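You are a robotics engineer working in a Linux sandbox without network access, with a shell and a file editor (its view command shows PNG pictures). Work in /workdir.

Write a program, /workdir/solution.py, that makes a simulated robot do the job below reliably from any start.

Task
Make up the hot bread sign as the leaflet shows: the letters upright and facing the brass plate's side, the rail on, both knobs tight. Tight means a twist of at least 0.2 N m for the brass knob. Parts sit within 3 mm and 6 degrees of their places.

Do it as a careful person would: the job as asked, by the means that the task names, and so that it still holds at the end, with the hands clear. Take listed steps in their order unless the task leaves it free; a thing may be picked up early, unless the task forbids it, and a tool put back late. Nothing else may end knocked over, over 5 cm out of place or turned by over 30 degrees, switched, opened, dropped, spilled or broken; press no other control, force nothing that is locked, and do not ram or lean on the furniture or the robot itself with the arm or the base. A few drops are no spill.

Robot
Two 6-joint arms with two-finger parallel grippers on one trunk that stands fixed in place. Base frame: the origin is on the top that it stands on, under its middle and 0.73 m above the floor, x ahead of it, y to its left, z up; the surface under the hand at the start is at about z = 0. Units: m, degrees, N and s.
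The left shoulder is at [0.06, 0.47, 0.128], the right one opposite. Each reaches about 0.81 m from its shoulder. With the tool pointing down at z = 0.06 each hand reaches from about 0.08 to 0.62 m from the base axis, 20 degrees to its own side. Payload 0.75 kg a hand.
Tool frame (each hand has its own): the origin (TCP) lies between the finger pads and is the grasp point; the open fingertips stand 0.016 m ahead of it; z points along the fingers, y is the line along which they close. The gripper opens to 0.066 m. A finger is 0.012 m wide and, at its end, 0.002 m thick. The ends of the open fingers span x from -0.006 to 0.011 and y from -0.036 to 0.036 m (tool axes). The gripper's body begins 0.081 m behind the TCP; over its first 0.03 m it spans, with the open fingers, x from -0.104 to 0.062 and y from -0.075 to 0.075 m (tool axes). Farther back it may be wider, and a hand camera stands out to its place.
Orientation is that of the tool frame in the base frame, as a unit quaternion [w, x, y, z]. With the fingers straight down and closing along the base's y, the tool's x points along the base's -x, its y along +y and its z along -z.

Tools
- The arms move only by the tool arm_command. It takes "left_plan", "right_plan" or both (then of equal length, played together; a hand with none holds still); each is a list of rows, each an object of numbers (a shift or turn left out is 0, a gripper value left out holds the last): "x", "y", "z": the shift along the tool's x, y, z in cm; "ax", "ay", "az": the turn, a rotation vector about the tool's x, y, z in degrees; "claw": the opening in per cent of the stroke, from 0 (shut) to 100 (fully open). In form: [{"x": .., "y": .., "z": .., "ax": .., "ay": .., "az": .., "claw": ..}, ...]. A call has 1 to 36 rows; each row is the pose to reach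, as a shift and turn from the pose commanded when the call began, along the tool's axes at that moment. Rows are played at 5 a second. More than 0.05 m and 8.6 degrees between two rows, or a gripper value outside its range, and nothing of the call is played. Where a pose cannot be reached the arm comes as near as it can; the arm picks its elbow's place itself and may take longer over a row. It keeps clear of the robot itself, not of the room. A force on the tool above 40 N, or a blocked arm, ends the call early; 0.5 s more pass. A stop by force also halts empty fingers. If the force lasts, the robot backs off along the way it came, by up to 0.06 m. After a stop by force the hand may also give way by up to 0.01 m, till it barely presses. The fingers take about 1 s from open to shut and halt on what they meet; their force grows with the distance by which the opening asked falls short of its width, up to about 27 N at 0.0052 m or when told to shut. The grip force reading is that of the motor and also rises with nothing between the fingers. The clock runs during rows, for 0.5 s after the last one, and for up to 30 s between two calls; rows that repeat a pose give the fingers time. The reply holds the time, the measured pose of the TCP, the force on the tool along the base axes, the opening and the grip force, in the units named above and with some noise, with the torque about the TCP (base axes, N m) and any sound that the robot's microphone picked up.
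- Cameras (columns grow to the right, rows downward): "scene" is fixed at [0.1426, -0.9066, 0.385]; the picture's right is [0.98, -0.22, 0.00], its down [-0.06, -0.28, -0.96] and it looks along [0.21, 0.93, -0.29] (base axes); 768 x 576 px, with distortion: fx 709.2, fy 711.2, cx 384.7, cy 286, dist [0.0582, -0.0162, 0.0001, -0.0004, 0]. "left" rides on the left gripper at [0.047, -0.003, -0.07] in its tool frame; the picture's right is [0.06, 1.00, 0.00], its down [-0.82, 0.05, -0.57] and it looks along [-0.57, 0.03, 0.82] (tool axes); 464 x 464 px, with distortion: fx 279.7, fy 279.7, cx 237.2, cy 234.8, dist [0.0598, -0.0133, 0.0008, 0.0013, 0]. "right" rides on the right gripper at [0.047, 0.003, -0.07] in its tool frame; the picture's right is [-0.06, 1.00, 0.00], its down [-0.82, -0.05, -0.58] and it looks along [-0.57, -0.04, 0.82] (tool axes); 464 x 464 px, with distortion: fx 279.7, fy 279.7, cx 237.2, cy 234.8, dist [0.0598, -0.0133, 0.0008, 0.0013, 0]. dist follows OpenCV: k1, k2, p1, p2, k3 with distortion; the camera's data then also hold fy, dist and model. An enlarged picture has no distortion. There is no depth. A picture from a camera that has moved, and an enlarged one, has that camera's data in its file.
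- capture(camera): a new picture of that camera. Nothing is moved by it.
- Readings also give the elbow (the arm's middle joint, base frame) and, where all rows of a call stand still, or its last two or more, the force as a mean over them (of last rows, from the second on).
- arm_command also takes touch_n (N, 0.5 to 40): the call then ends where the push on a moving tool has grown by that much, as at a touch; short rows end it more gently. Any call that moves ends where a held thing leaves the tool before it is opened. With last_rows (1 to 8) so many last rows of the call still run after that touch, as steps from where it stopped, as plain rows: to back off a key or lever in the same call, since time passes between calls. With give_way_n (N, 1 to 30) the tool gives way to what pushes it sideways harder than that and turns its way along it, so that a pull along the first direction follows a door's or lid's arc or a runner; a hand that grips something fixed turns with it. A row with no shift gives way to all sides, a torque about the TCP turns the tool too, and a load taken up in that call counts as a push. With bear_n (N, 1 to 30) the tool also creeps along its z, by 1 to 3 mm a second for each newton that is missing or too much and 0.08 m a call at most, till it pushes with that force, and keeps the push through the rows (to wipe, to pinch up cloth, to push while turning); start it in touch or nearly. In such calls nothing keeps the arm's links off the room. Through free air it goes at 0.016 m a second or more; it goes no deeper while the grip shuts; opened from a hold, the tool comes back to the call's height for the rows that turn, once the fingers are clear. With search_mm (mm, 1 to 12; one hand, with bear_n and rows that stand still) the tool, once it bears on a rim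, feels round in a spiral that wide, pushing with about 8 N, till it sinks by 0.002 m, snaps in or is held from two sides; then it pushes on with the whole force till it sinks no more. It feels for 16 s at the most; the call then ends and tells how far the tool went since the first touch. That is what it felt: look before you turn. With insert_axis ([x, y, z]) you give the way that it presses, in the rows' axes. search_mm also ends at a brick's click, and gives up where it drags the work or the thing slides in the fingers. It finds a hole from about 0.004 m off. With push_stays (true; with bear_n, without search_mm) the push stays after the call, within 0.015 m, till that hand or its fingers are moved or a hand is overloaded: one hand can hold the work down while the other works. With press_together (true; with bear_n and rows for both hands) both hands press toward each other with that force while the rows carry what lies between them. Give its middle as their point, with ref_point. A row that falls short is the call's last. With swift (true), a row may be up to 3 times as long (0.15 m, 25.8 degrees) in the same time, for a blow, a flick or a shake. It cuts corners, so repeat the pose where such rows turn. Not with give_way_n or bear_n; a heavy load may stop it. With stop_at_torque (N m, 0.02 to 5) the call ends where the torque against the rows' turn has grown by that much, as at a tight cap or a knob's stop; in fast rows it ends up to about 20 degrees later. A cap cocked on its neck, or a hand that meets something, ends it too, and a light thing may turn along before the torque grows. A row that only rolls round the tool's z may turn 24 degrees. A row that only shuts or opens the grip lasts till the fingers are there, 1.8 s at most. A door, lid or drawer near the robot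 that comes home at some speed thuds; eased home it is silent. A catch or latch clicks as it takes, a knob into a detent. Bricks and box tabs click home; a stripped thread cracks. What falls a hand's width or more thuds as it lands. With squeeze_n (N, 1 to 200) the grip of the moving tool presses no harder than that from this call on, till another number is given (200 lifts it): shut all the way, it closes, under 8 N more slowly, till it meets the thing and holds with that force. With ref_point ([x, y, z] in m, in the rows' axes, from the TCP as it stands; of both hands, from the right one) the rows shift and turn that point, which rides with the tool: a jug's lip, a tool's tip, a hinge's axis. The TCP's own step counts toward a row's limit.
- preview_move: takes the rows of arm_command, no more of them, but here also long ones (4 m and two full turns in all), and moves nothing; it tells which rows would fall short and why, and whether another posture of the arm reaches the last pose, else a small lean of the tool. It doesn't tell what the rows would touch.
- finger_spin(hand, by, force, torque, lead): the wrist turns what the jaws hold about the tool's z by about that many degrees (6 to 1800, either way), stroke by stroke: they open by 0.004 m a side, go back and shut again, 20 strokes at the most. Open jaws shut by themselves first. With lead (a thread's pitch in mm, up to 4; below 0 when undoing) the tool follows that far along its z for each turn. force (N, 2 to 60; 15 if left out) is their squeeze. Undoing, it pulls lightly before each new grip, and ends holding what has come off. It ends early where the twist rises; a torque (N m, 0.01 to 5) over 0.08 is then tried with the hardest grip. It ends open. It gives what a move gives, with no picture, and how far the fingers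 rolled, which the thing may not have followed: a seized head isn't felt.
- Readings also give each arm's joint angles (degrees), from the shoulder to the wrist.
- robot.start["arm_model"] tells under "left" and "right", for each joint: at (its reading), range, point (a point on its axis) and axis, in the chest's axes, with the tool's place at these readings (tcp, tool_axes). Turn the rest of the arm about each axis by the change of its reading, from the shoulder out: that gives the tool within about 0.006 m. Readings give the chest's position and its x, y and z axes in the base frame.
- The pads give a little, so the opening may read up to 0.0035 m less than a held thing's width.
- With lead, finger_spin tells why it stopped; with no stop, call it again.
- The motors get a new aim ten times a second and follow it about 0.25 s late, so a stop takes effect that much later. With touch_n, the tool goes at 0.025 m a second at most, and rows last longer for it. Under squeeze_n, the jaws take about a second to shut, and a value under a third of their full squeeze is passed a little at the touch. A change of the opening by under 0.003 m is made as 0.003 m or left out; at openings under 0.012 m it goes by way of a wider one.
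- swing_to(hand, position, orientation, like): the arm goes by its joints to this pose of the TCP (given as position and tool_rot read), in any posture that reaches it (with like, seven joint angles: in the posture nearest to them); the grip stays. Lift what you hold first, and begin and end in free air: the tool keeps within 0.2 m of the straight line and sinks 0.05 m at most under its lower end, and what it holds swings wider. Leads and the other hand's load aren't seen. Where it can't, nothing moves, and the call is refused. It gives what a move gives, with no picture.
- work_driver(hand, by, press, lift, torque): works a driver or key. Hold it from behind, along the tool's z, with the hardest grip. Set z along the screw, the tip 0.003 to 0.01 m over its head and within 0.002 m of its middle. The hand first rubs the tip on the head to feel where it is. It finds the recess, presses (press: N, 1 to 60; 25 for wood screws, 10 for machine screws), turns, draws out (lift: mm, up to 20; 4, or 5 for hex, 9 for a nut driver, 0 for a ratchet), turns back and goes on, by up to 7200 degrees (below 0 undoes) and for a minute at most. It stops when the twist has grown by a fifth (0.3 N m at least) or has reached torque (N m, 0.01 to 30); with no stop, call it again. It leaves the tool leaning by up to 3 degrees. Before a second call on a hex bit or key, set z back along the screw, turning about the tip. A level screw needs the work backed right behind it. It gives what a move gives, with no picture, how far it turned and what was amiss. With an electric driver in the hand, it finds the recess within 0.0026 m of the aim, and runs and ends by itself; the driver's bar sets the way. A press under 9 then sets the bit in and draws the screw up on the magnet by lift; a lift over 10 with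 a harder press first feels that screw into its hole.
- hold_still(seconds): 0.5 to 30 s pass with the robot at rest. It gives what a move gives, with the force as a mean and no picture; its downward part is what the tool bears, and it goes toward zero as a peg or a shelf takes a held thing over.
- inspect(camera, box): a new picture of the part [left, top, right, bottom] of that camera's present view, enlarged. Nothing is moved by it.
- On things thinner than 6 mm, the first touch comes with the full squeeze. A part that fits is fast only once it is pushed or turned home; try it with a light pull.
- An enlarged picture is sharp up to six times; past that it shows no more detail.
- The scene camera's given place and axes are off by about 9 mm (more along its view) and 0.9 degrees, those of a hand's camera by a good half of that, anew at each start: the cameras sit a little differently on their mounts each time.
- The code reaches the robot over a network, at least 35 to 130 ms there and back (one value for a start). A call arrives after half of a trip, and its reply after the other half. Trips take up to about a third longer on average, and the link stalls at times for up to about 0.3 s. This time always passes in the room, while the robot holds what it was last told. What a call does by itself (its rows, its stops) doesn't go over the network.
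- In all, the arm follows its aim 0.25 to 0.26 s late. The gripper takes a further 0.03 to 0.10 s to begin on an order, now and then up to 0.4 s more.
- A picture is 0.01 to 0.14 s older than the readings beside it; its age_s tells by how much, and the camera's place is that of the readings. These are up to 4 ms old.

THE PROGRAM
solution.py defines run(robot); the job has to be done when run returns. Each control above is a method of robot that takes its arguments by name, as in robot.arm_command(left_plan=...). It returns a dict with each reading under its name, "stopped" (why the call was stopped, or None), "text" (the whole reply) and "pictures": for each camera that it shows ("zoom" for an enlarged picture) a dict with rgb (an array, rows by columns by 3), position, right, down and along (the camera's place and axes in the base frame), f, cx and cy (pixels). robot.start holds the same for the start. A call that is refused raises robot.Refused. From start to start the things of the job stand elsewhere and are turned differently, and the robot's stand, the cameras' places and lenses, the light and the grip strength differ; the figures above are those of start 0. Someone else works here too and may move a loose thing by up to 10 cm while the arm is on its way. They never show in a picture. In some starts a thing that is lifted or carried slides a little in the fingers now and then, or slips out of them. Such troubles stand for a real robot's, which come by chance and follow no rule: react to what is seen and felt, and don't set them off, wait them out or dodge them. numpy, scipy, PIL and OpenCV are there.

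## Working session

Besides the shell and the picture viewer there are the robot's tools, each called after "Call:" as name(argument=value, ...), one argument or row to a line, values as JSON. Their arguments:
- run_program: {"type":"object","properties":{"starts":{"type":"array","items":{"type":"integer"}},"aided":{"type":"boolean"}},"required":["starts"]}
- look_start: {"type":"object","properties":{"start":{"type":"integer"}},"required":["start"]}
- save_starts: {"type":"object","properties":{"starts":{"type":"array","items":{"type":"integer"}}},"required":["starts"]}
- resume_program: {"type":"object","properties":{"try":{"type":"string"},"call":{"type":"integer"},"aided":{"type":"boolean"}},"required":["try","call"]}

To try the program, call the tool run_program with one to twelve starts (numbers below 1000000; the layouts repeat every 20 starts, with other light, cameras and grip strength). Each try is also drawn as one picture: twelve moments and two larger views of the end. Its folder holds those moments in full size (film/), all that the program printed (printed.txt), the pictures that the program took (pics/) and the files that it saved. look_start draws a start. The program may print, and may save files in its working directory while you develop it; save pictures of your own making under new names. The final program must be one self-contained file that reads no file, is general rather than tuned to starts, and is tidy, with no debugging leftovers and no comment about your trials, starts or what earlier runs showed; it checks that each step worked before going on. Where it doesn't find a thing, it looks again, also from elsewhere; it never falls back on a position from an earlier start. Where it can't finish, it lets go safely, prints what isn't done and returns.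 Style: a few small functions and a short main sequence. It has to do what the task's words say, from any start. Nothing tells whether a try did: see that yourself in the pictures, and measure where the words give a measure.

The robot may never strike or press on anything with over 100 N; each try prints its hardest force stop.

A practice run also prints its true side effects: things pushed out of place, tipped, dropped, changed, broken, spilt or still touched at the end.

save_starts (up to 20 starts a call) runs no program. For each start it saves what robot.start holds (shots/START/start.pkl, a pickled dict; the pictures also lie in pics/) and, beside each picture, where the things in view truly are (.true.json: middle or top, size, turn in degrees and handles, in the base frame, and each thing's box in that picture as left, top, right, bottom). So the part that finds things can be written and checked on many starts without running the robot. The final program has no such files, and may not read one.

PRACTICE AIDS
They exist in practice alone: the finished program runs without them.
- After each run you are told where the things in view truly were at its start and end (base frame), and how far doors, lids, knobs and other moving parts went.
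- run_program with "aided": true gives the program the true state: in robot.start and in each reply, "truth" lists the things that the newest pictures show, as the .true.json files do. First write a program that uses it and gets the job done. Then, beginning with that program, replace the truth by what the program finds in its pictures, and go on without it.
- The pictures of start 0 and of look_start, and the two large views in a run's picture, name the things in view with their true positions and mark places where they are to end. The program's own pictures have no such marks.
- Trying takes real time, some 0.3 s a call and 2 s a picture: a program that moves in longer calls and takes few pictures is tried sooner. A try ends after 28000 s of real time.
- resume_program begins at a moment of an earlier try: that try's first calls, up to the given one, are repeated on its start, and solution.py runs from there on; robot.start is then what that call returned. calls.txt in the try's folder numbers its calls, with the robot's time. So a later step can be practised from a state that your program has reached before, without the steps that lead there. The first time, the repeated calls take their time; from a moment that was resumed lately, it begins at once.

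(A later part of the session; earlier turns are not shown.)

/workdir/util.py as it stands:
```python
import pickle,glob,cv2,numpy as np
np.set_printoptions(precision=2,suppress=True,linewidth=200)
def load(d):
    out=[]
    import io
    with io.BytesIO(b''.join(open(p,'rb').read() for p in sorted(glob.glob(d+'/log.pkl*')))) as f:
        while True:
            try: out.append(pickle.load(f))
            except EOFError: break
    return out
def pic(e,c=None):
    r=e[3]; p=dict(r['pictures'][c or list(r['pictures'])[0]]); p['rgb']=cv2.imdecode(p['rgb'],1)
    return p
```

```bash
cd /workdir && cat src/p4_world.py
```

```text
# ---------------------------------------------------------------- the things on the table

ANY_YAW = range(0, 360, 30)


def holds_of(grips):
    """One-handed holds. A hold gives, for each hand, the tool's pose in the part's frame."""
    return [{side: grip} for grip in grips for side in SIDE]


def rail_grips(xs, rolls=(0, 90, 180, 270), ends=(0, 180)):
    """Grips from these sides of the rail, straight or tilted, with the lowest corner of the fingertips at x."""
    return [turn(z=end) @ shift(z=8) @ turn(x=roll) @ downward(x, 0, -5.5, 0, tilt) @ shift(-9, 0, -16)
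            for x, roll, end, tilt in product(xs, rolls, ends, (0, 30))]


def pinches(z, sides, yaws, beyond, tilts=(0,)):
    """Grips from these sides of a small part, with the fingertips so many mm beyond the point z on its axis."""
    return [shift(z=z) @ side @ downward(0, 0, 0, yaw, tilt) @ shift(-3.7, 0, beyond - 16)
            for side, yaw, tilt in product(sides, yaws, tilts)]


class Thing:
    """Something on the table (no holder), in another thing or in a hand.

    It is sought as a patch (length, width and height above the table) of its tint (hue, the hue's spread,
    saturation). Its rests are the poses in which it may lie there, leaning by so many degrees. Its flips look the
    same but for a mark on one face; marked() rates a picture of that face, above 1 where the mark is there.
    A small part that has gone astray may also lie in one of its tumbles, askew or on top of something.
    A face seen at less than its glancing angle mirrors the table and so is not part of the outline.
    Its least shares tell how much of the outline the poorest picture and the best one have to show.
    """
    name, shape, lean, flips, tumbles = "robot", FIXTURES, 0.05, [], []
    least_shares, glancing, oriented, astray = (0.55, 0.65), 0, True, False

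    def __init__(self):
        self.holder, self.place, self.last_pose, self.failed_holds = None, Unknown(None), None, []

    def pose(self):
        return self.holder.pose() @ self.place.value if self.holder else self.place.value

    def centre(self):
        return apply(self.pose(), self.shape.middle)

    def root(self):
        return self.holder if isinstance(self.holder, Thing) else self

    def known(self):
        return self.root().place.value is not None

    def stances(self, place):
        return [place @ rest for rest in self.rests + (self.tumbles if self.astray else [])]

    def slack(self, mm, degrees):
        """The covariance of its pose where it lies on the table, shifted and turned by about so much."""
        return spread((mm, mm, 0.2 + rad(self.lean) * self.shape.size[0] / 4 / MM), (self.lean, self.lean, degrees))


class Base(Thing):
    name, shape, tint, patch = "base", BASE, (30, 12, 0.32), (424, 80, 22)
    rests = flips = [turn(), turn(z=180)]
    face, face_size, oriented, glancing = shift(0, -38, 14.5), (170, 26), False, 13

    def stances(self, place):
        """Once its front is known, it may be pushed about but is not turned round."""
        return [T for T in super().stances(place) if not self.oriented or T[:3, 0] @ self.last_pose[:3, 0] > 0]

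    def marked(self, rgb):
        red, green, blue = np.log(rgb + 6).T
        yellow = 2 * green - red - blue
        return (np.median(yellow[70:-70, 14:-14]) - np.median(yellow[np.r_[:20, -20:0], 14:-14])) / 0.15


class Rack(Thing):
    name, shape, tint, patch = "letter rack", RACK, (54, 8, 0.39), (150, 122, 22)
    rests, least_shares = RACK.lying(*(turn(z=yaw) for yaw in range(0, 360, 90))), (0.66, 0.76)


class Rest(Thing):
    name, shape, tint, patch = "rail rest", REST, (54, 8, 0.39), (260, 72, 6)
    rests = REST.lying(turn())


class Leaflet(Thing):
    name, shape, tint, patch = "leaflet", LEAFLET, (42, 20, 0.17), (290, 40, 141)
    rests, lean, least_shares = [turn(z=yaw) @ shift(-50, -80) for yaw in (0, 180)], 1, (0.42, 0.52)


class Part(Thing):
    """A thing that goes into one of its seats in the base.

    From its hover above the seat's mouth it is aimed to within its aim; it is in once it has sunk by its depth,
    less its leeway (all in mm). A touch on the way may shift it in the fingers by its looseness.
    """
    lift, hover, aim, looseness = shift(z=60), 25, 0.6, None
    seats, handovers, dragging_holds = [], [], []

    def righting_holds(self):
        return holds_of(first for first, _ in self.handovers)

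    def plucking_holds(self):
        return []


class Tile(Part):
    name, tint, patch = "tile", (72, 22, 0.09), (58, 32, 8)
    rests, lean, least_shares = TILE.lying(turn()), 2, (0.76, 0.86)
    tumbles = TILE.lying(*(turn(z=yaw) @ side for yaw in range(0, 180, 45)
                           for side in (turn(), turn(x=90), turn(y=90))))
    # Off the middle, a fingertip cannot wedge between the strokes of the raised letter.
    seating_holds = holds_of(downward(0, 0, 50.5, yaw, tilt) @ shift(x) for yaw in (0, 180)
                             for tilt, x in ((0, 1.3), (12, -5), (22, -3)))
    holds = seating_holds + holds_of(downward(0, 0, z, yaw + flip, tilt) @ shift(-3) for flip in (0, 180)
                                     for z, yaw, tilt in ((48, 0, -22), (58, 90, 0)))
    handovers = list(product(pinches(22, [turn(x=90), turn(x=-90)], (90, 270), 2)
                             + pinches(18, [turn(y=90), turn(y=-90), turn(y=180)], (0, 180), 2),
                             [downward(0, 0, 50.5, yaw) @ shift(1.3) for yaw in (0, 180)]))
    hover, aim, depth, leeway = 55, 0.45, BASE_TOP - SLOT_FLOOR, 4
    looseness = spread((0.3, 0.2, 0.5), (0.7, 1, 0.3))
    flips = [over @ turn(z=yaw) for over in (turn(), shift(z=58) @ turn(x=180)) for yaw in (0, 180)]
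    face, face_size, letter = shift(0, -4, 32), (38, 56), None

    @property
    def shape(self):
        return HELD_TILE if isinstance(self.holder, Arm) else TILE

    def plucking_holds(self):
        faces = [turn(x=90), turn(x=-90)]
        return holds_of(grip for z in (10, 48) for grip in pinches(z, faces, (90, 270), 0, (-30, 30)))

    def marked(self, rgb):
        return letter_likeness(rgb, self.letter) / 0.7


class Rail(Part):
    name, shape, tint, patch = "rail", RAIL, (34, 12, 0.36), (416, 28, 20)
    rests = RAIL.lying(turn(), turn(x=90)) + [shift(z=REST_TOP)]
    seating_holds = [{side: turn(z=yaw + 90 * SIDE[side]) @ downward(-x, 0, 18.5, 0) for side, x in zip(SIDE, xs)}
                     for yaw in (90, 270) for xs in product((152, 176, 194), repeat=2)]
    holds = seating_holds + holds_of(rail_grips([-4], [0]))
    dragging_holds = holds_of(rail_grips([-190, -140, 140, 190]))
    handovers = [(grip, turn(z=end) @ downward(18, 0, 18.5, yaw)) for end, yaw in product((0, 180), repeat=2)
                 for grip in rail_grips([-24], (90, 180, 270), [end])]
    lift, depth, leeway, glancing = shift(-40, 0, 120), POST_TIP - POST_SHOULDER, 2.5, 13
    seats = [shift(z=POST_SHOULDER + 0.5) @ turn(z=yaw) for yaw in (0, 180)]
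    flips, face, face_size, oriented = [turn(), shift(z=16) @ turn(x=180)], turn(x=90), (100, 30), False

    def marked(self, rgb):
        profile = np.log(rgb + 6).mean((1, 2))
        return np.abs(profile[4:] + profile[:-4] - 2 * profile[2:-2])[13:-13].max() / 0.25


class Knob(Part):
    name, shape, tint, patch = "knob", KNOB, (74, 7, 0.6), (24, 24, 14)
    rests, least_shares = KNOB.lying(turn()), (0.48, 0.68)
    tumbles = KNOB.lying(*(turn(z=yaw) @ turn(x=roll) for roll, step in ((55, 45), (90, 45), (160, 90))
                           for yaw in range(0, 360, step)))
    seating_holds = holds_of(downward(0, 0, 18, yaw) @ shift(x=-3) for yaw in ANY_YAW)
    turning_holds = holds_of(downward(0, 0, 19.5, yaw) for yaw in ANY_YAW)
    holds = seating_holds + holds_of(downward(0, 0, 14, yaw, tilt) @ shift(z=-7)
                                     for tilt, step in ((25, 30), (-20, 15), (-36, 10)) for yaw in range(0, 360, step))
    handovers = list(product(pinches(14, [turn(x=roll) for roll in (-90, -150, 180)], (90, 270), 5),
                             pinches(14, [turn()], (0, 180), 5)))
    depth, leeway, looseness = 5.5, 2, spread((0.3, 0.2, 0.5), (0.7, 3, 0.3))

    def plucking_holds(self):
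        return holds_of(pinches(13, [pose(r=self.pose()[:3, :3].T)], range(0, 360, 20), 7, (0, -20, 20, -36, 36)))


PUSHED, SLID, SLIPPED = spread((8, 8, 0), (0, 0, 3)), spread((0.3, 0.2, 3), 0.1), spread((3, 0.7, 5), (2, 9, 2))
ASKEW, LEANING = spread((0, 0, 15), 15), carried(shift(z=-24), spread((1, 0.5, 0.3), (8, 2, 1)))


class World:
    """What is known about the things, and the looking that keeps it true."""

    def __init__(self, robot):
        self.belief = Belief()
        self.rig = Rig(robot, self.belief)
        self.base, self.rail, self.rest, self.leaflet = Base(), Rail(), Rest(), Leaflet()
        self.racks, self.knobs, self.tiles = [Rack(), Rack()], [Knob(), Knob()], [Tile() for _ in range(12)]
        self.things = [Thing(), self.base, self.rail, self.rest, self.leaflet, *self.racks, *self.knobs, *self.tiles]
        self.put(self.things[0], None, np.eye(4))
        for tile, (rack, seat) in zip(self.tiles, product(self.racks, RACK_SEATS)):
            self.put(tile, rack, shift(*seat))

    def poses(self, but=None):
        return {thing: thing.pose() for thing in self.things if thing.known() and thing is not but}

    def tiles_in(self, holder):
        return [tile for tile in self.tiles if tile.holder is holder]

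    def hidden(self, point, eye, but=None):
        return any(thing.shape.hides(apply(inv(T), [point]), apply(inv(T), eye))
                   for thing, T in self.poses(but).items())

    def put(self, thing, holder, place, cov=None):
        """Notes a thing's place; without cov it counts as exact."""
        self.belief.fix(thing.place)
        thing.holder, thing.place = holder, Unknown(place)
        if cov is not None:
            self.doubt(thing, cov)

    def lose(self, thing):
        thing.last_pose, thing.astray = thing.pose(), bool(thing.tumbles)
        thing.oriented &= thing is self.base or not thing.flips
        self.put(thing, None, None)

    def doubt(self, thing, cov):
        """Allows for a move along the holder's axes; in a hand, turns are about the grasp point."""
        place = thing.place.value
        frame = inv(place) if isinstance(thing.holder, Arm) else pose(thing.shape.middle, place[:3, :3].T)
        self.belief.loosen(thing.place, carried(frame, cov))

    def look(self, arm, box=None):
        """A new picture, or an enlarged part of one; its camera() gives the best guess of where it was taken."""
        if box:
            view = View(self.rig.robot.inspect(camera=arm.side, box=box)["pictures"]["zoom"])
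        else:
            view = View(self.rig.robot.capture(camera=arm.side)["pictures"][arm.side])
        if arm.lens is None:
            arm.lens = inv(forward(arm.side, arm.q)) @ view.reading
        q = arm.q = inverse(arm.side, view.reading @ inv(arm.lens))
        view.arm, view.camera = arm, lambda: arm.pose(q) @ arm.lens @ arm.mount.value
        if not arm.knows_fingers:
            fit, accept = self.measure(view, lambda: inv(arm.lens @ arm.mount.value), lambda T: finger_edges(arm.width))
            if fit.share > 0.8:
                accept()
                arm.knows_fingers = True
        if arm.load:
            arm.load.holder, arm.load.place = arm, arm.grip
        for hand in self.rig.arms:
            palm = [] if hand is arm else [np.multiply(corners, MM) for corners in PALM_PARTS]
            offers_part = hand.load and apply(inv(hand.pose()), view.camera()[:3, 3])[2] > 0.06
            for corners in [] if offers_part else [finger_corners(hand.width, s) for s in (-1, 1)] + palm:
                view.blank(view.clear, inv(view.camera()) @ hand.pose(), corners)
        return view

    def outline(self, thing, T):
        """The edge samples that a camera sees of a thing, in its frame: with its tiles, from afar with the rail too."""
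        eye, out = inv(T)[:3, 3], []
        frames = {other: inv(thing.pose()) @ P for other, P in self.poses().items()}
        for part in [thing] + [p for p in self.tiles + [self.rail] * int(eye[2] > 0.25) if p.holder is thing]:
            E = part.shape.edges.copy()
            for tile in self.tiles_in(part):  # The rim of a slot shows only while the slot is empty.
                E = E[TILE.gaps(apply(inv(tile.place.value), E[:, POINT])) > 2 * MM]
            E[:, :15] = (E[:, :15].reshape(-1, 3) @ frames[part][:3, :3].T).reshape(-1, 15)
            E[:, POINT] += frames[part][:3, 3]
            rays = (eye - E[:, POINT]) / norm(eye - E[:, POINT], axis=1, keepdims=True)
            a, b = ((rays * E[:, face]).sum(1) > np.sin(rad(part.glancing)) for face in (FACE_A, FACE_B))
            out.append(E[a != b])
        E = np.vstack(out)
        for other, frame in frames.items():
            E = E[~other.shape.hides(apply(inv(frame), E[:, POINT]), apply(inv(frame), eye))]
        return E

    def measure(self, view, model, outline, scatter=None):
        """Fits the pose that model() foretells. Gives the fit and a function that takes it into the belief."""
        J, prior = self.belief.slope(model), model()
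        cov = J @ self.belief.cov @ J.T + 1e-12 * np.eye(6)
        scatter = cov if scatter is None else carried(prior, scatter)
        fit = view.search(outline, prior, cov, scatter)
        return fit, lambda trust=1: self.belief.correct(model, J, twist(fit.x) @ prior, trust * fit.information)

    def fit(self, view, thing, scatter=None):
        return self.measure(view, lambda: inv(view.camera()) @ thing.pose(), lambda T: self.outline(thing, T), scatter)

    def sees(self, view, thing):
        """Fits a thing in a fresh picture. Where it fits clearly better some way off, it has moved."""
        least = min(0.5, max(thing.least_shares) - 0.15)
        fit, accept = self.fit(view, thing)
        if fit.count and fit.share < 0.85:
            undo = self.belief.checkpoint()
            moves = {Arm: (thing, SLIPPED), Rack: (thing, LEANING)}
            self.doubt(*moves.get(type(thing.holder), (thing.root(), PUSHED)))
            wide, accept_wide = self.fit(view, thing)
            if merit(wide) > max(merit(fit), least) + 0.08 and evidence(wide) > evidence(fit) + 5:
                fit, accept = wide, accept_wide
            else:
                undo()
        if merit(fit) < least:
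            return False
        accept()
        for tile in self.tiles_in(thing) if isinstance(thing, Rack) else ():
            self.sees(view, tile)
        return True
```

```bash
cd /workdir && cat t_edge2.py; echo ------; cat t_slid.py; echo ------; cat t_down.py; echo -----; cat src/dev.py; diff old/final062.py <(cat src/p[0-9]_*.py)
```

```text
from t_edge import *
import t_edge,io,contextlib,re
m=types.ModuleType('sol'); exec(open('solution.py').read(),m.__dict__); m.overlay=lambda *a,**k:None
def blue(f):
    im=cv2.imread(f)[150:195,205:265].astype(float); return ((im[...,0]>im[...,2]*1.08)&(im.mean(2)<.5*np.percentile(im.mean(2),80))).mean()
def cases():
    for d in sorted(glob.glob('runs/04[6-9]*')+glob.glob('runs/05[0-3]*')+glob.glob('runs/06*')):
        if int(d.split('start')[1])%20 not in (7,10,11,15,17): continue
        F=sorted(glob.glob(d+'/pics/*left.png'),key=num); Z=[json.load(open(f[:-4]+'.json'))['position'][2] for f in F]
        for i in range(len(F)-2):
            if .18<Z[i]<.205 and .175<Z[i+1]<.2 and .13<Z[i+2]<.16 and min(blue(f) for f in F[i:i+3])>.1: yield d,[num(f) for f in F[i:i+3]]
C=list(cases()); print(len(C))
sees=m.World.sees
for sig in map(float,sys.argv[1:]):
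    def s2(w,v,t):
        if m.DEV['robot'].n!=first: w.doubt(t,m.spread((.2,.1,sig),.1))
        return sees(w,v,t)
    m.World.sees=s2; print('SIG',sig)
    for d,ns in C:
        first=ns[0]; o=io.StringIO()
        with contextlib.redirect_stdout(o): trial(m,d,ns)
        L=o.getvalue().strip().split('\n')[1:]
        print(d[5:],' | '.join(re.sub(r'.*tile (.*?) (d\[.*)?-> \[(\S+) +\S+ +(\S+) *\] \[(\S+).*',r'\1 \4 \5',l) for l in L))
------
import sys,re,glob,os,types,pickle
from replay import *
from multiprocessing import Pool
NEW=open('solution.py').read()
def job(d):
    src=open(d+'/solution.py').read()
    m=types.ModuleType('sol'); exec(src,m.__dict__); m.overlay=lambda *a,**k:None
    i=NEW.index('    def sees(self'); j=NEW.index('\n\n\n',i)
    m.SLID=m.spread((0.3,0.2,3),0.1)
    exec('class W:\n'+NEW[i:j].replace('max(thing.least_shares)','thing.least_share'),m.__dict__)
    old=m.World.sees; R=[]
    def sees(self,view,thing):
        if not isinstance(thing.holder,m.Arm): return old(self,view,thing)
        undo=self.belief.checkpoint(); m.DEV['fits']=[]; r1=m.W.sees(self,view,thing); f1=m.DEV['fits']; T1=thing.place.value.copy(); undo()
        r=old(self,view,thing); D=m.inv(T1)@thing.place.value
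        if r!=r1 or m.norm(D[:3,3])>1e-5: R.append(f"{d} {view.n} {thing.name} OLD {r} {' '.join(m.DEV['fits'])} NEW {r1} {' '.join(f1)}")
        return r
    m.World.sees=sees
    try: go(m,d,out='/tmp/sh/'+d[5:])
    except Exception as e: R.append(d+repr(e))
    return '\n'.join(' '.join(r.split()) for r in R+[f'{d} end {m.DEV["robot"].n}'])
if __name__=='__main__':
    D=[d for d in sorted(glob.glob('runs/049*')+glob.glob('runs/05*')+glob.glob('runs/060*'))[::-1] if os.path.exists(d+'/dev.txt')]
    with Pool(2) as P:
        for r in P.imap(job,D): print(r,flush=True)
------
import glob,re,os,sys,numpy as np
R=[]
for d in sorted(glob.glob('runs/'+sys.argv[1])):
    if not os.path.exists(d+'/dev.txt'): continue
    L=open(d+'/dev.txt').read().split('\n')
    for i,l in enumerate(L[:-2]):
        if 'PUSH' in l and 'let go at' in L[i+1] and 'settle' in L[i-1]:
            g=[[float(x) for x in re.split('[ ,]+',t.strip())] for t in re.findall(r'\[([-\d., e+]+)\]',l)]
            z=float(re.findall(r'\[([^\]]*)\]',L[i+1])[0].split()[2])
            if z<10: R.append((g[0][2],g[1][2],z,d,l.split()[0]))
A=np.array([r[:3] for r in R]); print(len(A))
for a,b in ((-9,0),(0,.5),(.5,1),(1,1.5),(1.5,2),(2,2.5),(2.5,3),(3,9)):
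    k=(A[:,0]>=a)&(A[:,0]<b)
    if k.any(): print('miss',a,b,k.sum(),'fz',np.percentile(A[k,1],(0,10,50,90,100)).round(1))
-----


# DEV ----------------------------------------------------------------
import os, sys, warnings; warnings.filterwarnings("ignore", "Gimbal")
np.set_printoptions(precision=2, suppress=True, linewidth=200)
DEV = dict(robot=None, k=0, out='.', f=None, fits=[], reply=None)
def say(*a):
    if DEV['f'] is None: DEV['f'] = open(DEV['out'] + '/dev.txt', 'w')
    print(DEV['robot'].n, ' '.join(' '.join(map(str, a)).split()).replace('[ ', '['), file=DEV['f'], flush=True)
def fmt(T): return f"{(T[:3, 3] * 1000).round(1)} {Rotation.from_matrix(T[:3, :3]).as_euler('xyz', True).round(1)}"
def force(arm): return DEV['reply'][arm.side + '_force']
def overlay(view, T, E, k=2):
    if not hasattr(view, 'img'):
        view.img = cv2.resize((255 * (view.rgb[:, :, ::-1] / 255).clip(0, 1) ** 0.7).astype(np.uint8), None, fx=k, fy=k, interpolation=cv2.INTER_CUBIC)
        cs = cv2.findContours(cv2.resize(view.clear, None, fx=k, fy=k), cv2.RETR_LIST, cv2.CHAIN_APPROX_SIMPLE)[0]
        cv2.drawContours(view.img, cs, -1, (255, 128, 0), 1)
    px = view.project(T, E[:, :3]); ok = view.shows(px)
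    if ok.sum() > 1:
        h, n, w = view.match(T, E[ok], 2); good = (w > .3) & (norm(h - px[ok], axis=1) < 1.2)
        for (u, v), g in zip((px[ok] + 0.5) * k - 0.5, good): cv2.circle(view.img, (int(round(u)), int(round(v))), 1, (0, 255, 0) if g else (0, 0, 255), -1)
    cv2.imwrite(f"{DEV['out']}/f{getattr(view, 'n', DEV['robot'].n):03d}.jpg", view.img, [1, 80])
_measure = World.measure
def measure(self, view, model, outline, scatter=None):
    t = _time.time(); prior = model(); fit, accept = _measure(self, view, model, outline, scatter)
    DEV['fits'].append(f"{fit.share:.2f}/{fit.count}")
    def acc(*a):
        if DEV.get('quiet'): return accept(*a)
        DEV['fits'].append('d' + fmt(inv(prior) @ twist(fit.x) @ prior)); accept(); overlay(view, model(), outline(model()))
    return fit, acc
World.measure = measure
_sees = World.sees
def sees(self, view, thing, *a, **k):
    DEV['fits'] = []; r = _sees(self, view, thing, *a, **k)
    if not r: T = inv(view.camera()) @ thing.pose(); overlay(view, T, self.outline(thing, T))
    say(view.arm.side[0], 'sees' if r else 'MISSES', thing.name, *DEV['fits'], '->', fmt(thing.place.value))
    return r
World.sees = sees
_call = Rig.call
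def call(self, control, **k):
    r = DEV['reply'] = _call(self, control, **k)
    extra = {a: b for a, b in r.items() if not a.startswith(('left_', 'right_', 'chest', 'left joints', 'right joints')) and a not in ('t', 'text', 'pictures', 'truth', 'arm_model') and b is not None}
    if extra: say('REPLY', extra)
    return r
Rig.call = call
def _trouble(self, *a): Exception.__init__(self, *a); say('TROUBLE', *a)
Trouble.__init__ = _trouble
def calib(arm): say('calib', arm.side, deg(arm.offset.value), deg(arm.flex.value), fmt(arm.mount.value), 'play', fmt(arm.play.value))
_follow = Rig.follow
def follow(self, *a, **k):
    try: _follow(self, *a, **k)
    except Trouble as e:
        if not (hasattr(type(DEV['robot']), 'replay') and str(e).endswith('None')): raise
Rig.follow = follow
_squared = squared_up
def squared_up(view, face, size):
    im = _squared(view, face, size); DEV['k'] += 1
    cv2.imwrite(f"{DEV['out']}/p{DEV['robot'].n:03d}_{DEV['k']:02d}_{size[0]}.png", im[..., ::-1].astype(np.uint8)); return im
_lay = lay
def lay(*a):
    f = _lay(*a); DEV.setdefault('laid', []).append((sum((x.share - .5) * x.count for x in f), [f'{x.share:.2f}/{x.count}' for x in f])); return f
_recognise = recognise
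def recognise(world, thing, place, views, **k):
    DEV['laid'] = []; DEV['quiet'] = True; r = _recognise(world, thing, place, views, **k); DEV['quiet'] = False
    if r and len(views) > 1:
        for v in views: T = inv(v.camera()) @ thing.pose(); overlay(v, T, world.outline(thing, T))
    say('recognise', thing.name, len(views), r, *max(DEV['laid'])[1], fmt(thing.pose() if thing.known() else place[0])); return r
_look = World.look
def look(self, *a):
    v = _look(self, *a); v.n = DEV['robot'].n; return v
World.look = look
_route = route
def route(world, part):
    t = _time.process_time(); r = _route(world, part)
    if r: say('ROUTE', part.name, getattr(part, 'letter', ''), 'from', fmt(part.pose()), 'stops', r[2], 'to', fmt(r[1]), {k: fmt(g) for k, g in r[0].items()}, round(_time.process_time() - t, 1))
    return r
_meeting = meeting
def meeting(world, part):
    t = _time.process_time(); r = _meeting(world, part)
    if r: say('MEET', part.name, fmt(part.pose()), {k: (fmt(g), deg(inverse(k, r[2] @ g)).round()) for k, g in (r[0] | r[1]).items()}, fmt(r[2]), round(_time.process_time() - t, 1))
    return r
_slide = slide
def slide(world, part):
    r = _slide(world, part)
    if r: say('SLIDE', part.name, fmt(part.pose()), {k: fmt(g) for k, g in r[0].items()}, fmt(r[1]))
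    return r
_way_out = way_out
def way_out(world, part):
    r = _way_out(world, part)
    if r: say('PLUCK', part.name, fmt(part.pose()), {k: fmt(part.pose() @ g) for k, g in r[0].items()})
    return r
_stroke = stroke
def stroke(rig, arm):
    DEV['tw'] = []; r = _stroke(rig, arm); say('twists', any(t > TIGHT for t in r), DEV.pop('tw'), arm.width); return r
_move = Rig.move
def move(self, arms, T, step=20, **k):
    _move(self, arms, T, step, **k)
    if 'push' in k: say('PUSH', [(arm.miss(T), force(arm)) for arm in arms])
Rig.move = move
_settle = Rig.settle
def settle(self, arms, T, within, **k):
    n = DEV['robot'].n; _settle(self, arms, T, within, **k); say('settle', DEV['robot'].n - n, [arm.miss(T) for arm in arms])
Rig.settle = settle
_roll = Rig.roll
def roll(self, arm, d):
    _roll(self, arm, d); DEV.setdefault('tw', []).append(round(arm.torque * 100))
Rig.roll = roll
_let_go = let_go
def let_go(world, arms, *a, **k):
    say('let go at', fmt(inv(world.base.pose()) @ arms[0].tip()) if world.base.known() else '', [(arm.width, force(arm)) for arm in arms], DEV.pop('tw', '')); _let_go(world, arms, *a, **k)
_read_racks = read_racks
def read_racks(world):
    try: _read_racks(world)
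    finally:
        say('LETTERS', [t.letter for t in world.tiles])
        for t in world.things[1:9]: say('FOUND', t.name, fmt(t.pose()) if t.known() else None)
_run = run
def run(robot):
    DEV['robot'] = robot if hasattr(type(robot), 'replay') else Logged(robot)
    t = _time.time(); c = _time.process_time()
    try: _run(DEV['robot'])
    finally: say('END real', round(_time.time() - t), 'cpu', round(_time.process_time() - c))
_seen_from = seen_from
def seen_from(world, thing, side):
    r = _seen_from(world, thing, side); say('SIDE', thing.name, side, r, DEV['fits'][-1:]); return r
985,986c985
<             scatters = [None] + [SLID] * isinstance(thing.holder, Arm)
<             wide, accept_wide = max((self.fit(view, thing, s) for s in scatters), key=lambda pair: pair[0].share)
---
>             wide, accept_wide = self.fit(view, thing)
```

```bash
cd /workdir && cat src/p3_arm.py
```

```text
# ---------------------------------------------------------------- arms

STROKE = 0.066
STIFFNESS = np.array([43, 265, 227, 78, 37, 10.4])
PLAY = spread(1, 0.25)
RANGE = rad([(-173, -102, -86, -173, -103, -173), (173, 69, 87, 173, 125, 173)])


def home(side):
    return downward(260, 490 * SIDE[side], 300, 0)


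class Arm:
    """One arm: where its tool truly is, and which aims take it to a wanted pose."""

    def __init__(self, side, belief):
        self.side, self.belief = side, belief
        self.offset, self.flex = Unknown(np.zeros(6)), Unknown(np.zeros(6))
        self.stand, self.play, self.mount, self.grip = (Unknown(np.eye(4)) for _ in range(4))
        belief.loosen(self.stand, carried(pose(shoulder(side)), spread(2, 0.3)))
        belief.loosen(self.offset, np.diag(rad([1.3, 1.0, 1.3, 2.5, 2.5, 3.5]) ** 2))
        belief.loosen(self.flex, np.diag(rad([0.01, 0.08, 0.2, 0.5, 0.5, 0.01]) ** 2))
        belief.loosen(self.play, PLAY)
        belief.loosen(self.mount, spread((3.5, 3.5, 7), 0.4))
        self.q = self.width = self.torque = self.aim = self.goal = self.lens = self.load = None
        self.knows_fingers = False
        self.drive, self.trim, self.push = np.zeros(6), np.zeros((2, 6)), np.zeros(3)

    def pose(self, q=None):
        q = self.q if q is None else q
        bent = q + self.offset.value + self.flex.value * gravity(q)
        return self.stand.value @ forward(self.side, bent) @ self.play.value

    def tip(self):
        """The pose of the part that the hand holds or is about to take; without one, that of the tool."""
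        return self.pose() @ self.grip.value

    def joints(self, T):
        """The readings at which the tip truly has this pose, as far as the joints go."""
        tool = inv(self.stand.value) @ T @ inv(self.play.value @ self.grip.value)
        q = inverse(self.side, tool, STRETCH) - self.offset.value
        return (q - self.flex.value * gravity(q)).clip(*RANGE)

    def read(self, reply):
        w, x, y, z = reply[self.side + "_tool_rot"]
        q = inverse(self.side, pose(reply[self.side + "_position"], Rotation.from_quat([x, y, z, w]).as_matrix()))
        if self.q is not None:
            self.belief.fade(self.play, np.exp(-norm(q - self.q)), PLAY)
        self.q, self.width = q, reply[self.side + "_width"]
        self.torque = -forward(self.side, q)[:3, 2] @ reply[self.side + "_wrist_torque"]

    def lead(self, q):
        """How far the aim has to lie beyond q to make up for sag and for friction."""
        load = gravity(q)
        sag = rad([0, 0.17, 0.45, 0, 0, 0]) + rad([0, 0.195, 0, 0.5, 0.8, 0]) * load
        friction = rad([0.13, 0.58, 0.4, 0.14, 0.18, 0.22]) + rad([0, 0.1, 0, 0, 0, 0]) * np.abs(load)
        return friction * self.drive - sag + (self.trim * np.clip([self.drive, -self.drive], 0, 1)).sum(0)

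    def aims(self, path, push=(0, 0, 0)):
        """Poses to command so that the joints follow this path while the fingertips come to push so hard (N)."""
        tips = [apply(forward(self.side, self.q + d), (0, 0, 0.04)) for d in np.eye(7, 6) * 1e-5]
        give = (np.array(tips[:6]) - tips[6]) / 1e-5 / STIFFNESS[:, None]
        self.drive, self.goal, out = np.zeros(6), self.q, []
        for q, force in zip(path, np.linspace(self.push, push, len(path) + 1)[1:]):
            self.drive, self.goal, self.push = (self.drive + (q - self.goal) / rad(0.08)).clip(-1, 1), q, force
            out.append(forward(self.side, q + self.lead(q) + give @ force))
        return out

    def learn(self):
        """Corrects the lead by what the last move through free air fell short."""
        short = (self.goal - self.q).clip(-0.01, 0.01)
        self.trim += 0.15 * short * np.array([self.drive > 0.9, self.drive < -0.9])

    def way(self, T):
        """How far the tool has to go to bring the tip to T, with turns counted in."""
        D = inv(self.pose()) @ T @ inv(self.grip.value)
        return max(norm(D[:3, 3]), 0.2 * norm(rotvec(D)))

    def miss(self, T):
        """How many mm the part is off the pose T just beyond the fingertips, along the axes of T."""
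        point = apply(inv(self.grip.value), (0, 0, 0.03))
        return (apply(inv(T) @ self.tip(), point) - point) / MM


def as_row(D, r=None):
    r = rotvec(D) if r is None else r
    return dict(zip(("x", "y", "z", "ax", "ay", "az"), map(float, [*D[:3, 3] * 100, *deg(r)])))


def row_length(D):
    """A move as a multiple of the longest row allowed."""
    only_rolls = np.allclose(D[:3, 2:], np.eye(4)[:3, 2:], atol=1e-9)
    return max(norm(D[:3, 3]) / 0.049, norm(rotvec(D)) / rad(23 if only_rolls else 8.4))


def subdivided(steps):
    """Puts rows in between so that no hand's row is too long; each step holds one pose for each hand."""
    out = []
    for before, after in zip(steps, steps[1:]):
        count = int(max(row_length(inv(A) @ B) for A, B in zip(before, after))) + 1
        out += [[between(A, B, (k + 1) / count) for A, B in zip(before, after)] for k in range(count)]
    return out


class Rig:
    """Both arms and the calls that move them."""

    def __init__(self, robot, belief):
        self.robot = robot
        self.arms = [Arm(side, belief) for side in SIDE]
        self.call(lambda: robot.start)
        for arm in self.arms:
            self.swing(arm, home(arm.side))

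    def call(self, control, **arguments):
        try:
            reply = control(**arguments)
        except self.robot.Refused as refusal:
            raise Trouble(f"a call was refused: {refusal}") from None
        for arm in self.arms:
            arm.read(reply)
        return reply

    def swing(self, arm, T):
        """Commands a pose of the tool outright, with the elbow up."""
        q = inverse(arm.side, T, STRETCH)
        [arm.aim] = arm.aims([q])
        x, y, z, w = Rotation.from_matrix(arm.aim[:3, :3]).as_quat().tolist()
        a, s = deg(q).tolist(), -SIDE[arm.side]
        try:
            self.call(self.robot.swing_to, hand=arm.side, position=arm.aim[:3, 3].tolist(),
                      orientation=[w, x, y, z], like=[s * a[0], a[1], 0, a[2] + 90, s * a[3], a[4], s * a[5]])
        except Trouble:
            [arm.aim] = arm.aims([arm.q])

    def anchor(self, arms):
        """Commands the present poses anew: rows count from the commanded pose and their errors add up."""
        for arm in arms:
            self.swing(arm, forward(arm.side, arm.q))

    def follow(self, paths, opening=None, push=None, **options):
        """Plays one joint path for each arm given. With push, even a nil one, the hands may be in touch."""
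        count = max(map(len, paths.values()))
        aims = [[arm.aim] + arm.aims(path + path[-1:] * (count - len(path)), (0, 0, 0) if push is None else push)
                for arm, path in paths.items()]
        rows = subdivided(list(zip(*aims)))
        claw = {} if opening is None else {"claw": float(100 * opening / STROKE)}
        for k in range(0, len(rows), 36):
            for i, arm in enumerate(paths):
                options[arm.side + "_plan"] = [as_row(inv(arm.aim) @ row[i]) | claw for row in rows[k:k + 36]]
                arm.aim = rows[k:k + 36][-1][i]
            stopped = self.call(self.robot.arm_command, **options)["stopped"]
            if stopped:
                break
        if stopped or any(np.abs(arm.goal - arm.q).max() > rad(6) for arm in paths):
            self.anchor(paths)
            raise Trouble(f"the arm fell short: {stopped}")
        for arm in paths if push is None else ():
            arm.learn()

    def glide(self, goals, step, **options):
        count = int(max(arm.way(T) for arm, T in goals.items()) / (step * MM)) + 1
        self.follow({arm: [arm.joints(between(arm.tip(), T, (k + 1) / count)) for k in range(count)]
                     for arm, T in goals.items()}, **options)

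    def move(self, arms, T, step=20, **options):
        """Takes the tip of each arm straight to T, in rows of so many mm."""
        self.glide(dict.fromkeys(arms, T), step, **options)

    def trace(self, arms, poses, **options):
        self.follow({arm: [arm.joints(T) for T in poses] for arm in arms}, **options)

    def lift(self, arms, by, step=20, **options):
        self.glide({arm: by @ arm.tip() for arm in arms}, step, **options)

    def back(self, arms, mm, T=None, **options):
        """Draws each hand back along its fingers, from where it is or from where its tip would be at T."""
        self.glide({arm: pose(-mm * MM * arm.pose()[:3, 2]) @ (arm.tip() if T is None else T) for arm in arms},
                   15, **options)

    def sweep(self, arm, T, **options):
        """Takes the tip to T by turning every joint about evenly, without a dip on the way."""
        end = arm.joints(T)
        count = int(norm((end - arm.q) * (1.5, 1.3, 1, 1, 1, 1)) / rad(7)) + 2
        path = np.array([forward(arm.side, q) for q in np.linspace(arm.q, end, count)])
        path[:, 2, 3] = np.linspace(path[0, 2, 3], path[-1, 2, 3], count)
        self.follow({arm: [inverse(arm.side, P) for P in path[1:]]}, **options)
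        self.anchor([arm])

    def clears_body(self, arm, T):
        """Asks whether the tool may go in to T, with a little to spare, without meeting the robot itself."""
        T = between(pose(T[:3, 3]), pose(shoulder(arm.side)), 0.03) @ shift(z=-5) @ pose(r=T[:3, :3])
        before, there = (arm.joints(T @ shift(z=z) @ arm.grip.value) for z in (-150, 0))
        rows, last = [], np.zeros(3)
        for q in (*np.linspace(arm.q, before, 5), there):
            D = inv(arm.aim) @ forward(arm.side, q)
            last = min(rotvec(D), rotvec(D) * (1 - 2 * np.pi / (norm(rotvec(D)) + 1e-9)), key=lambda r: norm(r - last))
            rows.append(as_row(D, last))
        return "fall short" not in self.robot.preview_move(**{arm.side + "_plan": rows})["text"]

    def settle(self, arms, T, within, tries=5):
        """Moves until each tip is within so many mm of T."""
        for _ in range(tries):
            off = [arm for arm in arms if norm(arm.miss(T) / within) > 1 or arm.way(T) > 0.005]
            if off:
                self.move(off, T, step=8)
            if any(norm(arm.miss(T)) > 10 for arm in off):
                raise Trouble("something is in the way")

    def stay(self, arms, push=(0, 0, 0), **options):
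        self.follow({arm: [arm.q] * 4 for arm in arms}, push=push, **options)

    def roll(self, arm, degrees):
        """Rolls the wrist alone."""
        rows = [{"az": float(a)} for a in np.linspace(0, degrees, int(abs(degrees) / 23.5) + 2)[1:]]
        arm.aim = arm.aim @ turn(z=degrees)
        stopped = self.call(self.robot.arm_command, **{arm.side + "_plan": rows})["stopped"]
        if stopped:
            self.anchor([arm])
            raise Trouble(f"the wrist was stopped: {stopped}")
```

```bash
cd /workdir && cat replay.py && ls runs | tail -60 | tr '\n' ' ' && ls runs/*/dev.txt | tail -50 | tr '\n' ' '
```

```text
import sys,os,shutil,importlib.util
from util import *
class Done(BaseException): pass
class Replay:
    replay=True
    class Refused(Exception): pass
    def __init__(s,d,last=10**9):
        s.L=[e for e in load(d) if e[3]]; s.i=0; s.n=0; s.start=s.get(0); s.last=last
    def get(s,i):
        e=s.L[i]; r=dict(e[3]); r['pictures']={c:pic(e,c) for c in r['pictures']}; s.n=e[0]; return r
    def note(s,*a,**k): pass
    def __getattr__(s,name):
        def call(**kw):
            if s.i+1>=len(s.L) or s.n>=s.last: raise Done
            if name in('capture','inspect'):
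                s.i+=1
                while s.L[s.i][1]!=name:
                    s.i+=1
                    if s.i>=len(s.L): raise Done
                if s.L[s.i][2]['camera']!=kw['camera']: print('diverged at',s.n); raise Done
            elif s.L[s.i+1][1]==name: s.i+=1
            else: return s.get(max(i for i in range(s.i+1) if 'left_width' in s.L[i][3]))
            return s.get(s.i)
        return call
def module(path):
    sp=importlib.util.spec_from_file_location('sol',path); m=importlib.util.module_from_spec(sp); sp.loader.exec_module(m); return m
def go(m,d,last=10**9,out='/tmp/rp'):
    shutil.rmtree(out,ignore_errors=True); os.makedirs(out); m.DEV.update(out=out,f=None,k=0)
    try: m.run(Replay(d,last))
    except Done: pass
if __name__=='__main__':
    go(module('/workdir/solution.py'),sys.argv[1],int(sys.argv[2]) if len(sys.argv)>2 else 10**9)
052_start517 052_start518 053_start260450 053_start47231 053_start600 053_start601 053_start602 053_start603 053_start604 053_start612 053_start616 053_start619 053_start777777 053_start8815 054_start47231 055_start515 056_start47231 057_start515 058_start47231 059_start515 060_start47231 060_start513 060_start515 060_start777777 061_start2026 061_start47231 061_start511 061_start513 061_start515 061_start702 061_start706 061_start707 061_start710 061_start717 061_start777777 061_start8815 062_start820 062_start821 062_start822 062_start823 062_start824 062_start825 062_start826 062_start827 062_start828 062_start829 062_start830 062_start831 063_start12347 063_start333326 063_start64010 063_start932 063_start933 063_start934 063_start935 063_start936 063_start937 063_start938 063_start939 063_start987651 runs/049_start152/dev.txt runs/049_start187/dev.txt runs/049_start228/dev.txt runs/049_start241/dev.txt runs/049_start304/dev.txt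 runs/049_start316/dev.txt runs/049_start400/dev.txt runs/049_start401/dev.txt runs/049_start402/dev.txt runs/049_start403/dev.txt runs/050_start405/dev.txt runs/050_start406/dev.txt runs/050_start407/dev.txt runs/050_start408/dev.txt runs/050_start409/dev.txt runs/050_start410/dev.txt runs/050_start411/dev.txt runs/050_start413/dev.txt runs/050_start414/dev.txt runs/050_start415/dev.txt runs/050_start417/dev.txt runs/050_start418/dev.txt runs/051_start405/dev.txt runs/051_start419/dev.txt runs/051_start420/dev.txt runs/051_start421/dev.txt runs/051_start422/dev.txt runs/051_start423/dev.txt runs/051_start424/dev.txt runs/051_start426/dev.txt runs/051_start430/dev.txt runs/051_start432/dev.txt runs/051_start436/dev.txt runs/051_start444/dev.txt runs/060_start47231/dev.txt runs/060_start513/dev.txt runs/060_start515/dev.txt runs/060_start777777/dev.txt runs/061_start2026/dev.txt runs/061_start47231/dev.txt runs/061_start511/dev.txt runs/061_start513/dev.txt runs/061_start515/dev.txt runs/061_start702/dev.txt runs/061_start706/dev.txt runs/061_start707/dev.txt runs/061_start710/dev.txt runs/061_start717/dev.txt runs/061_start777777/dev.txt runs/061_start8815/dev.txt 
```

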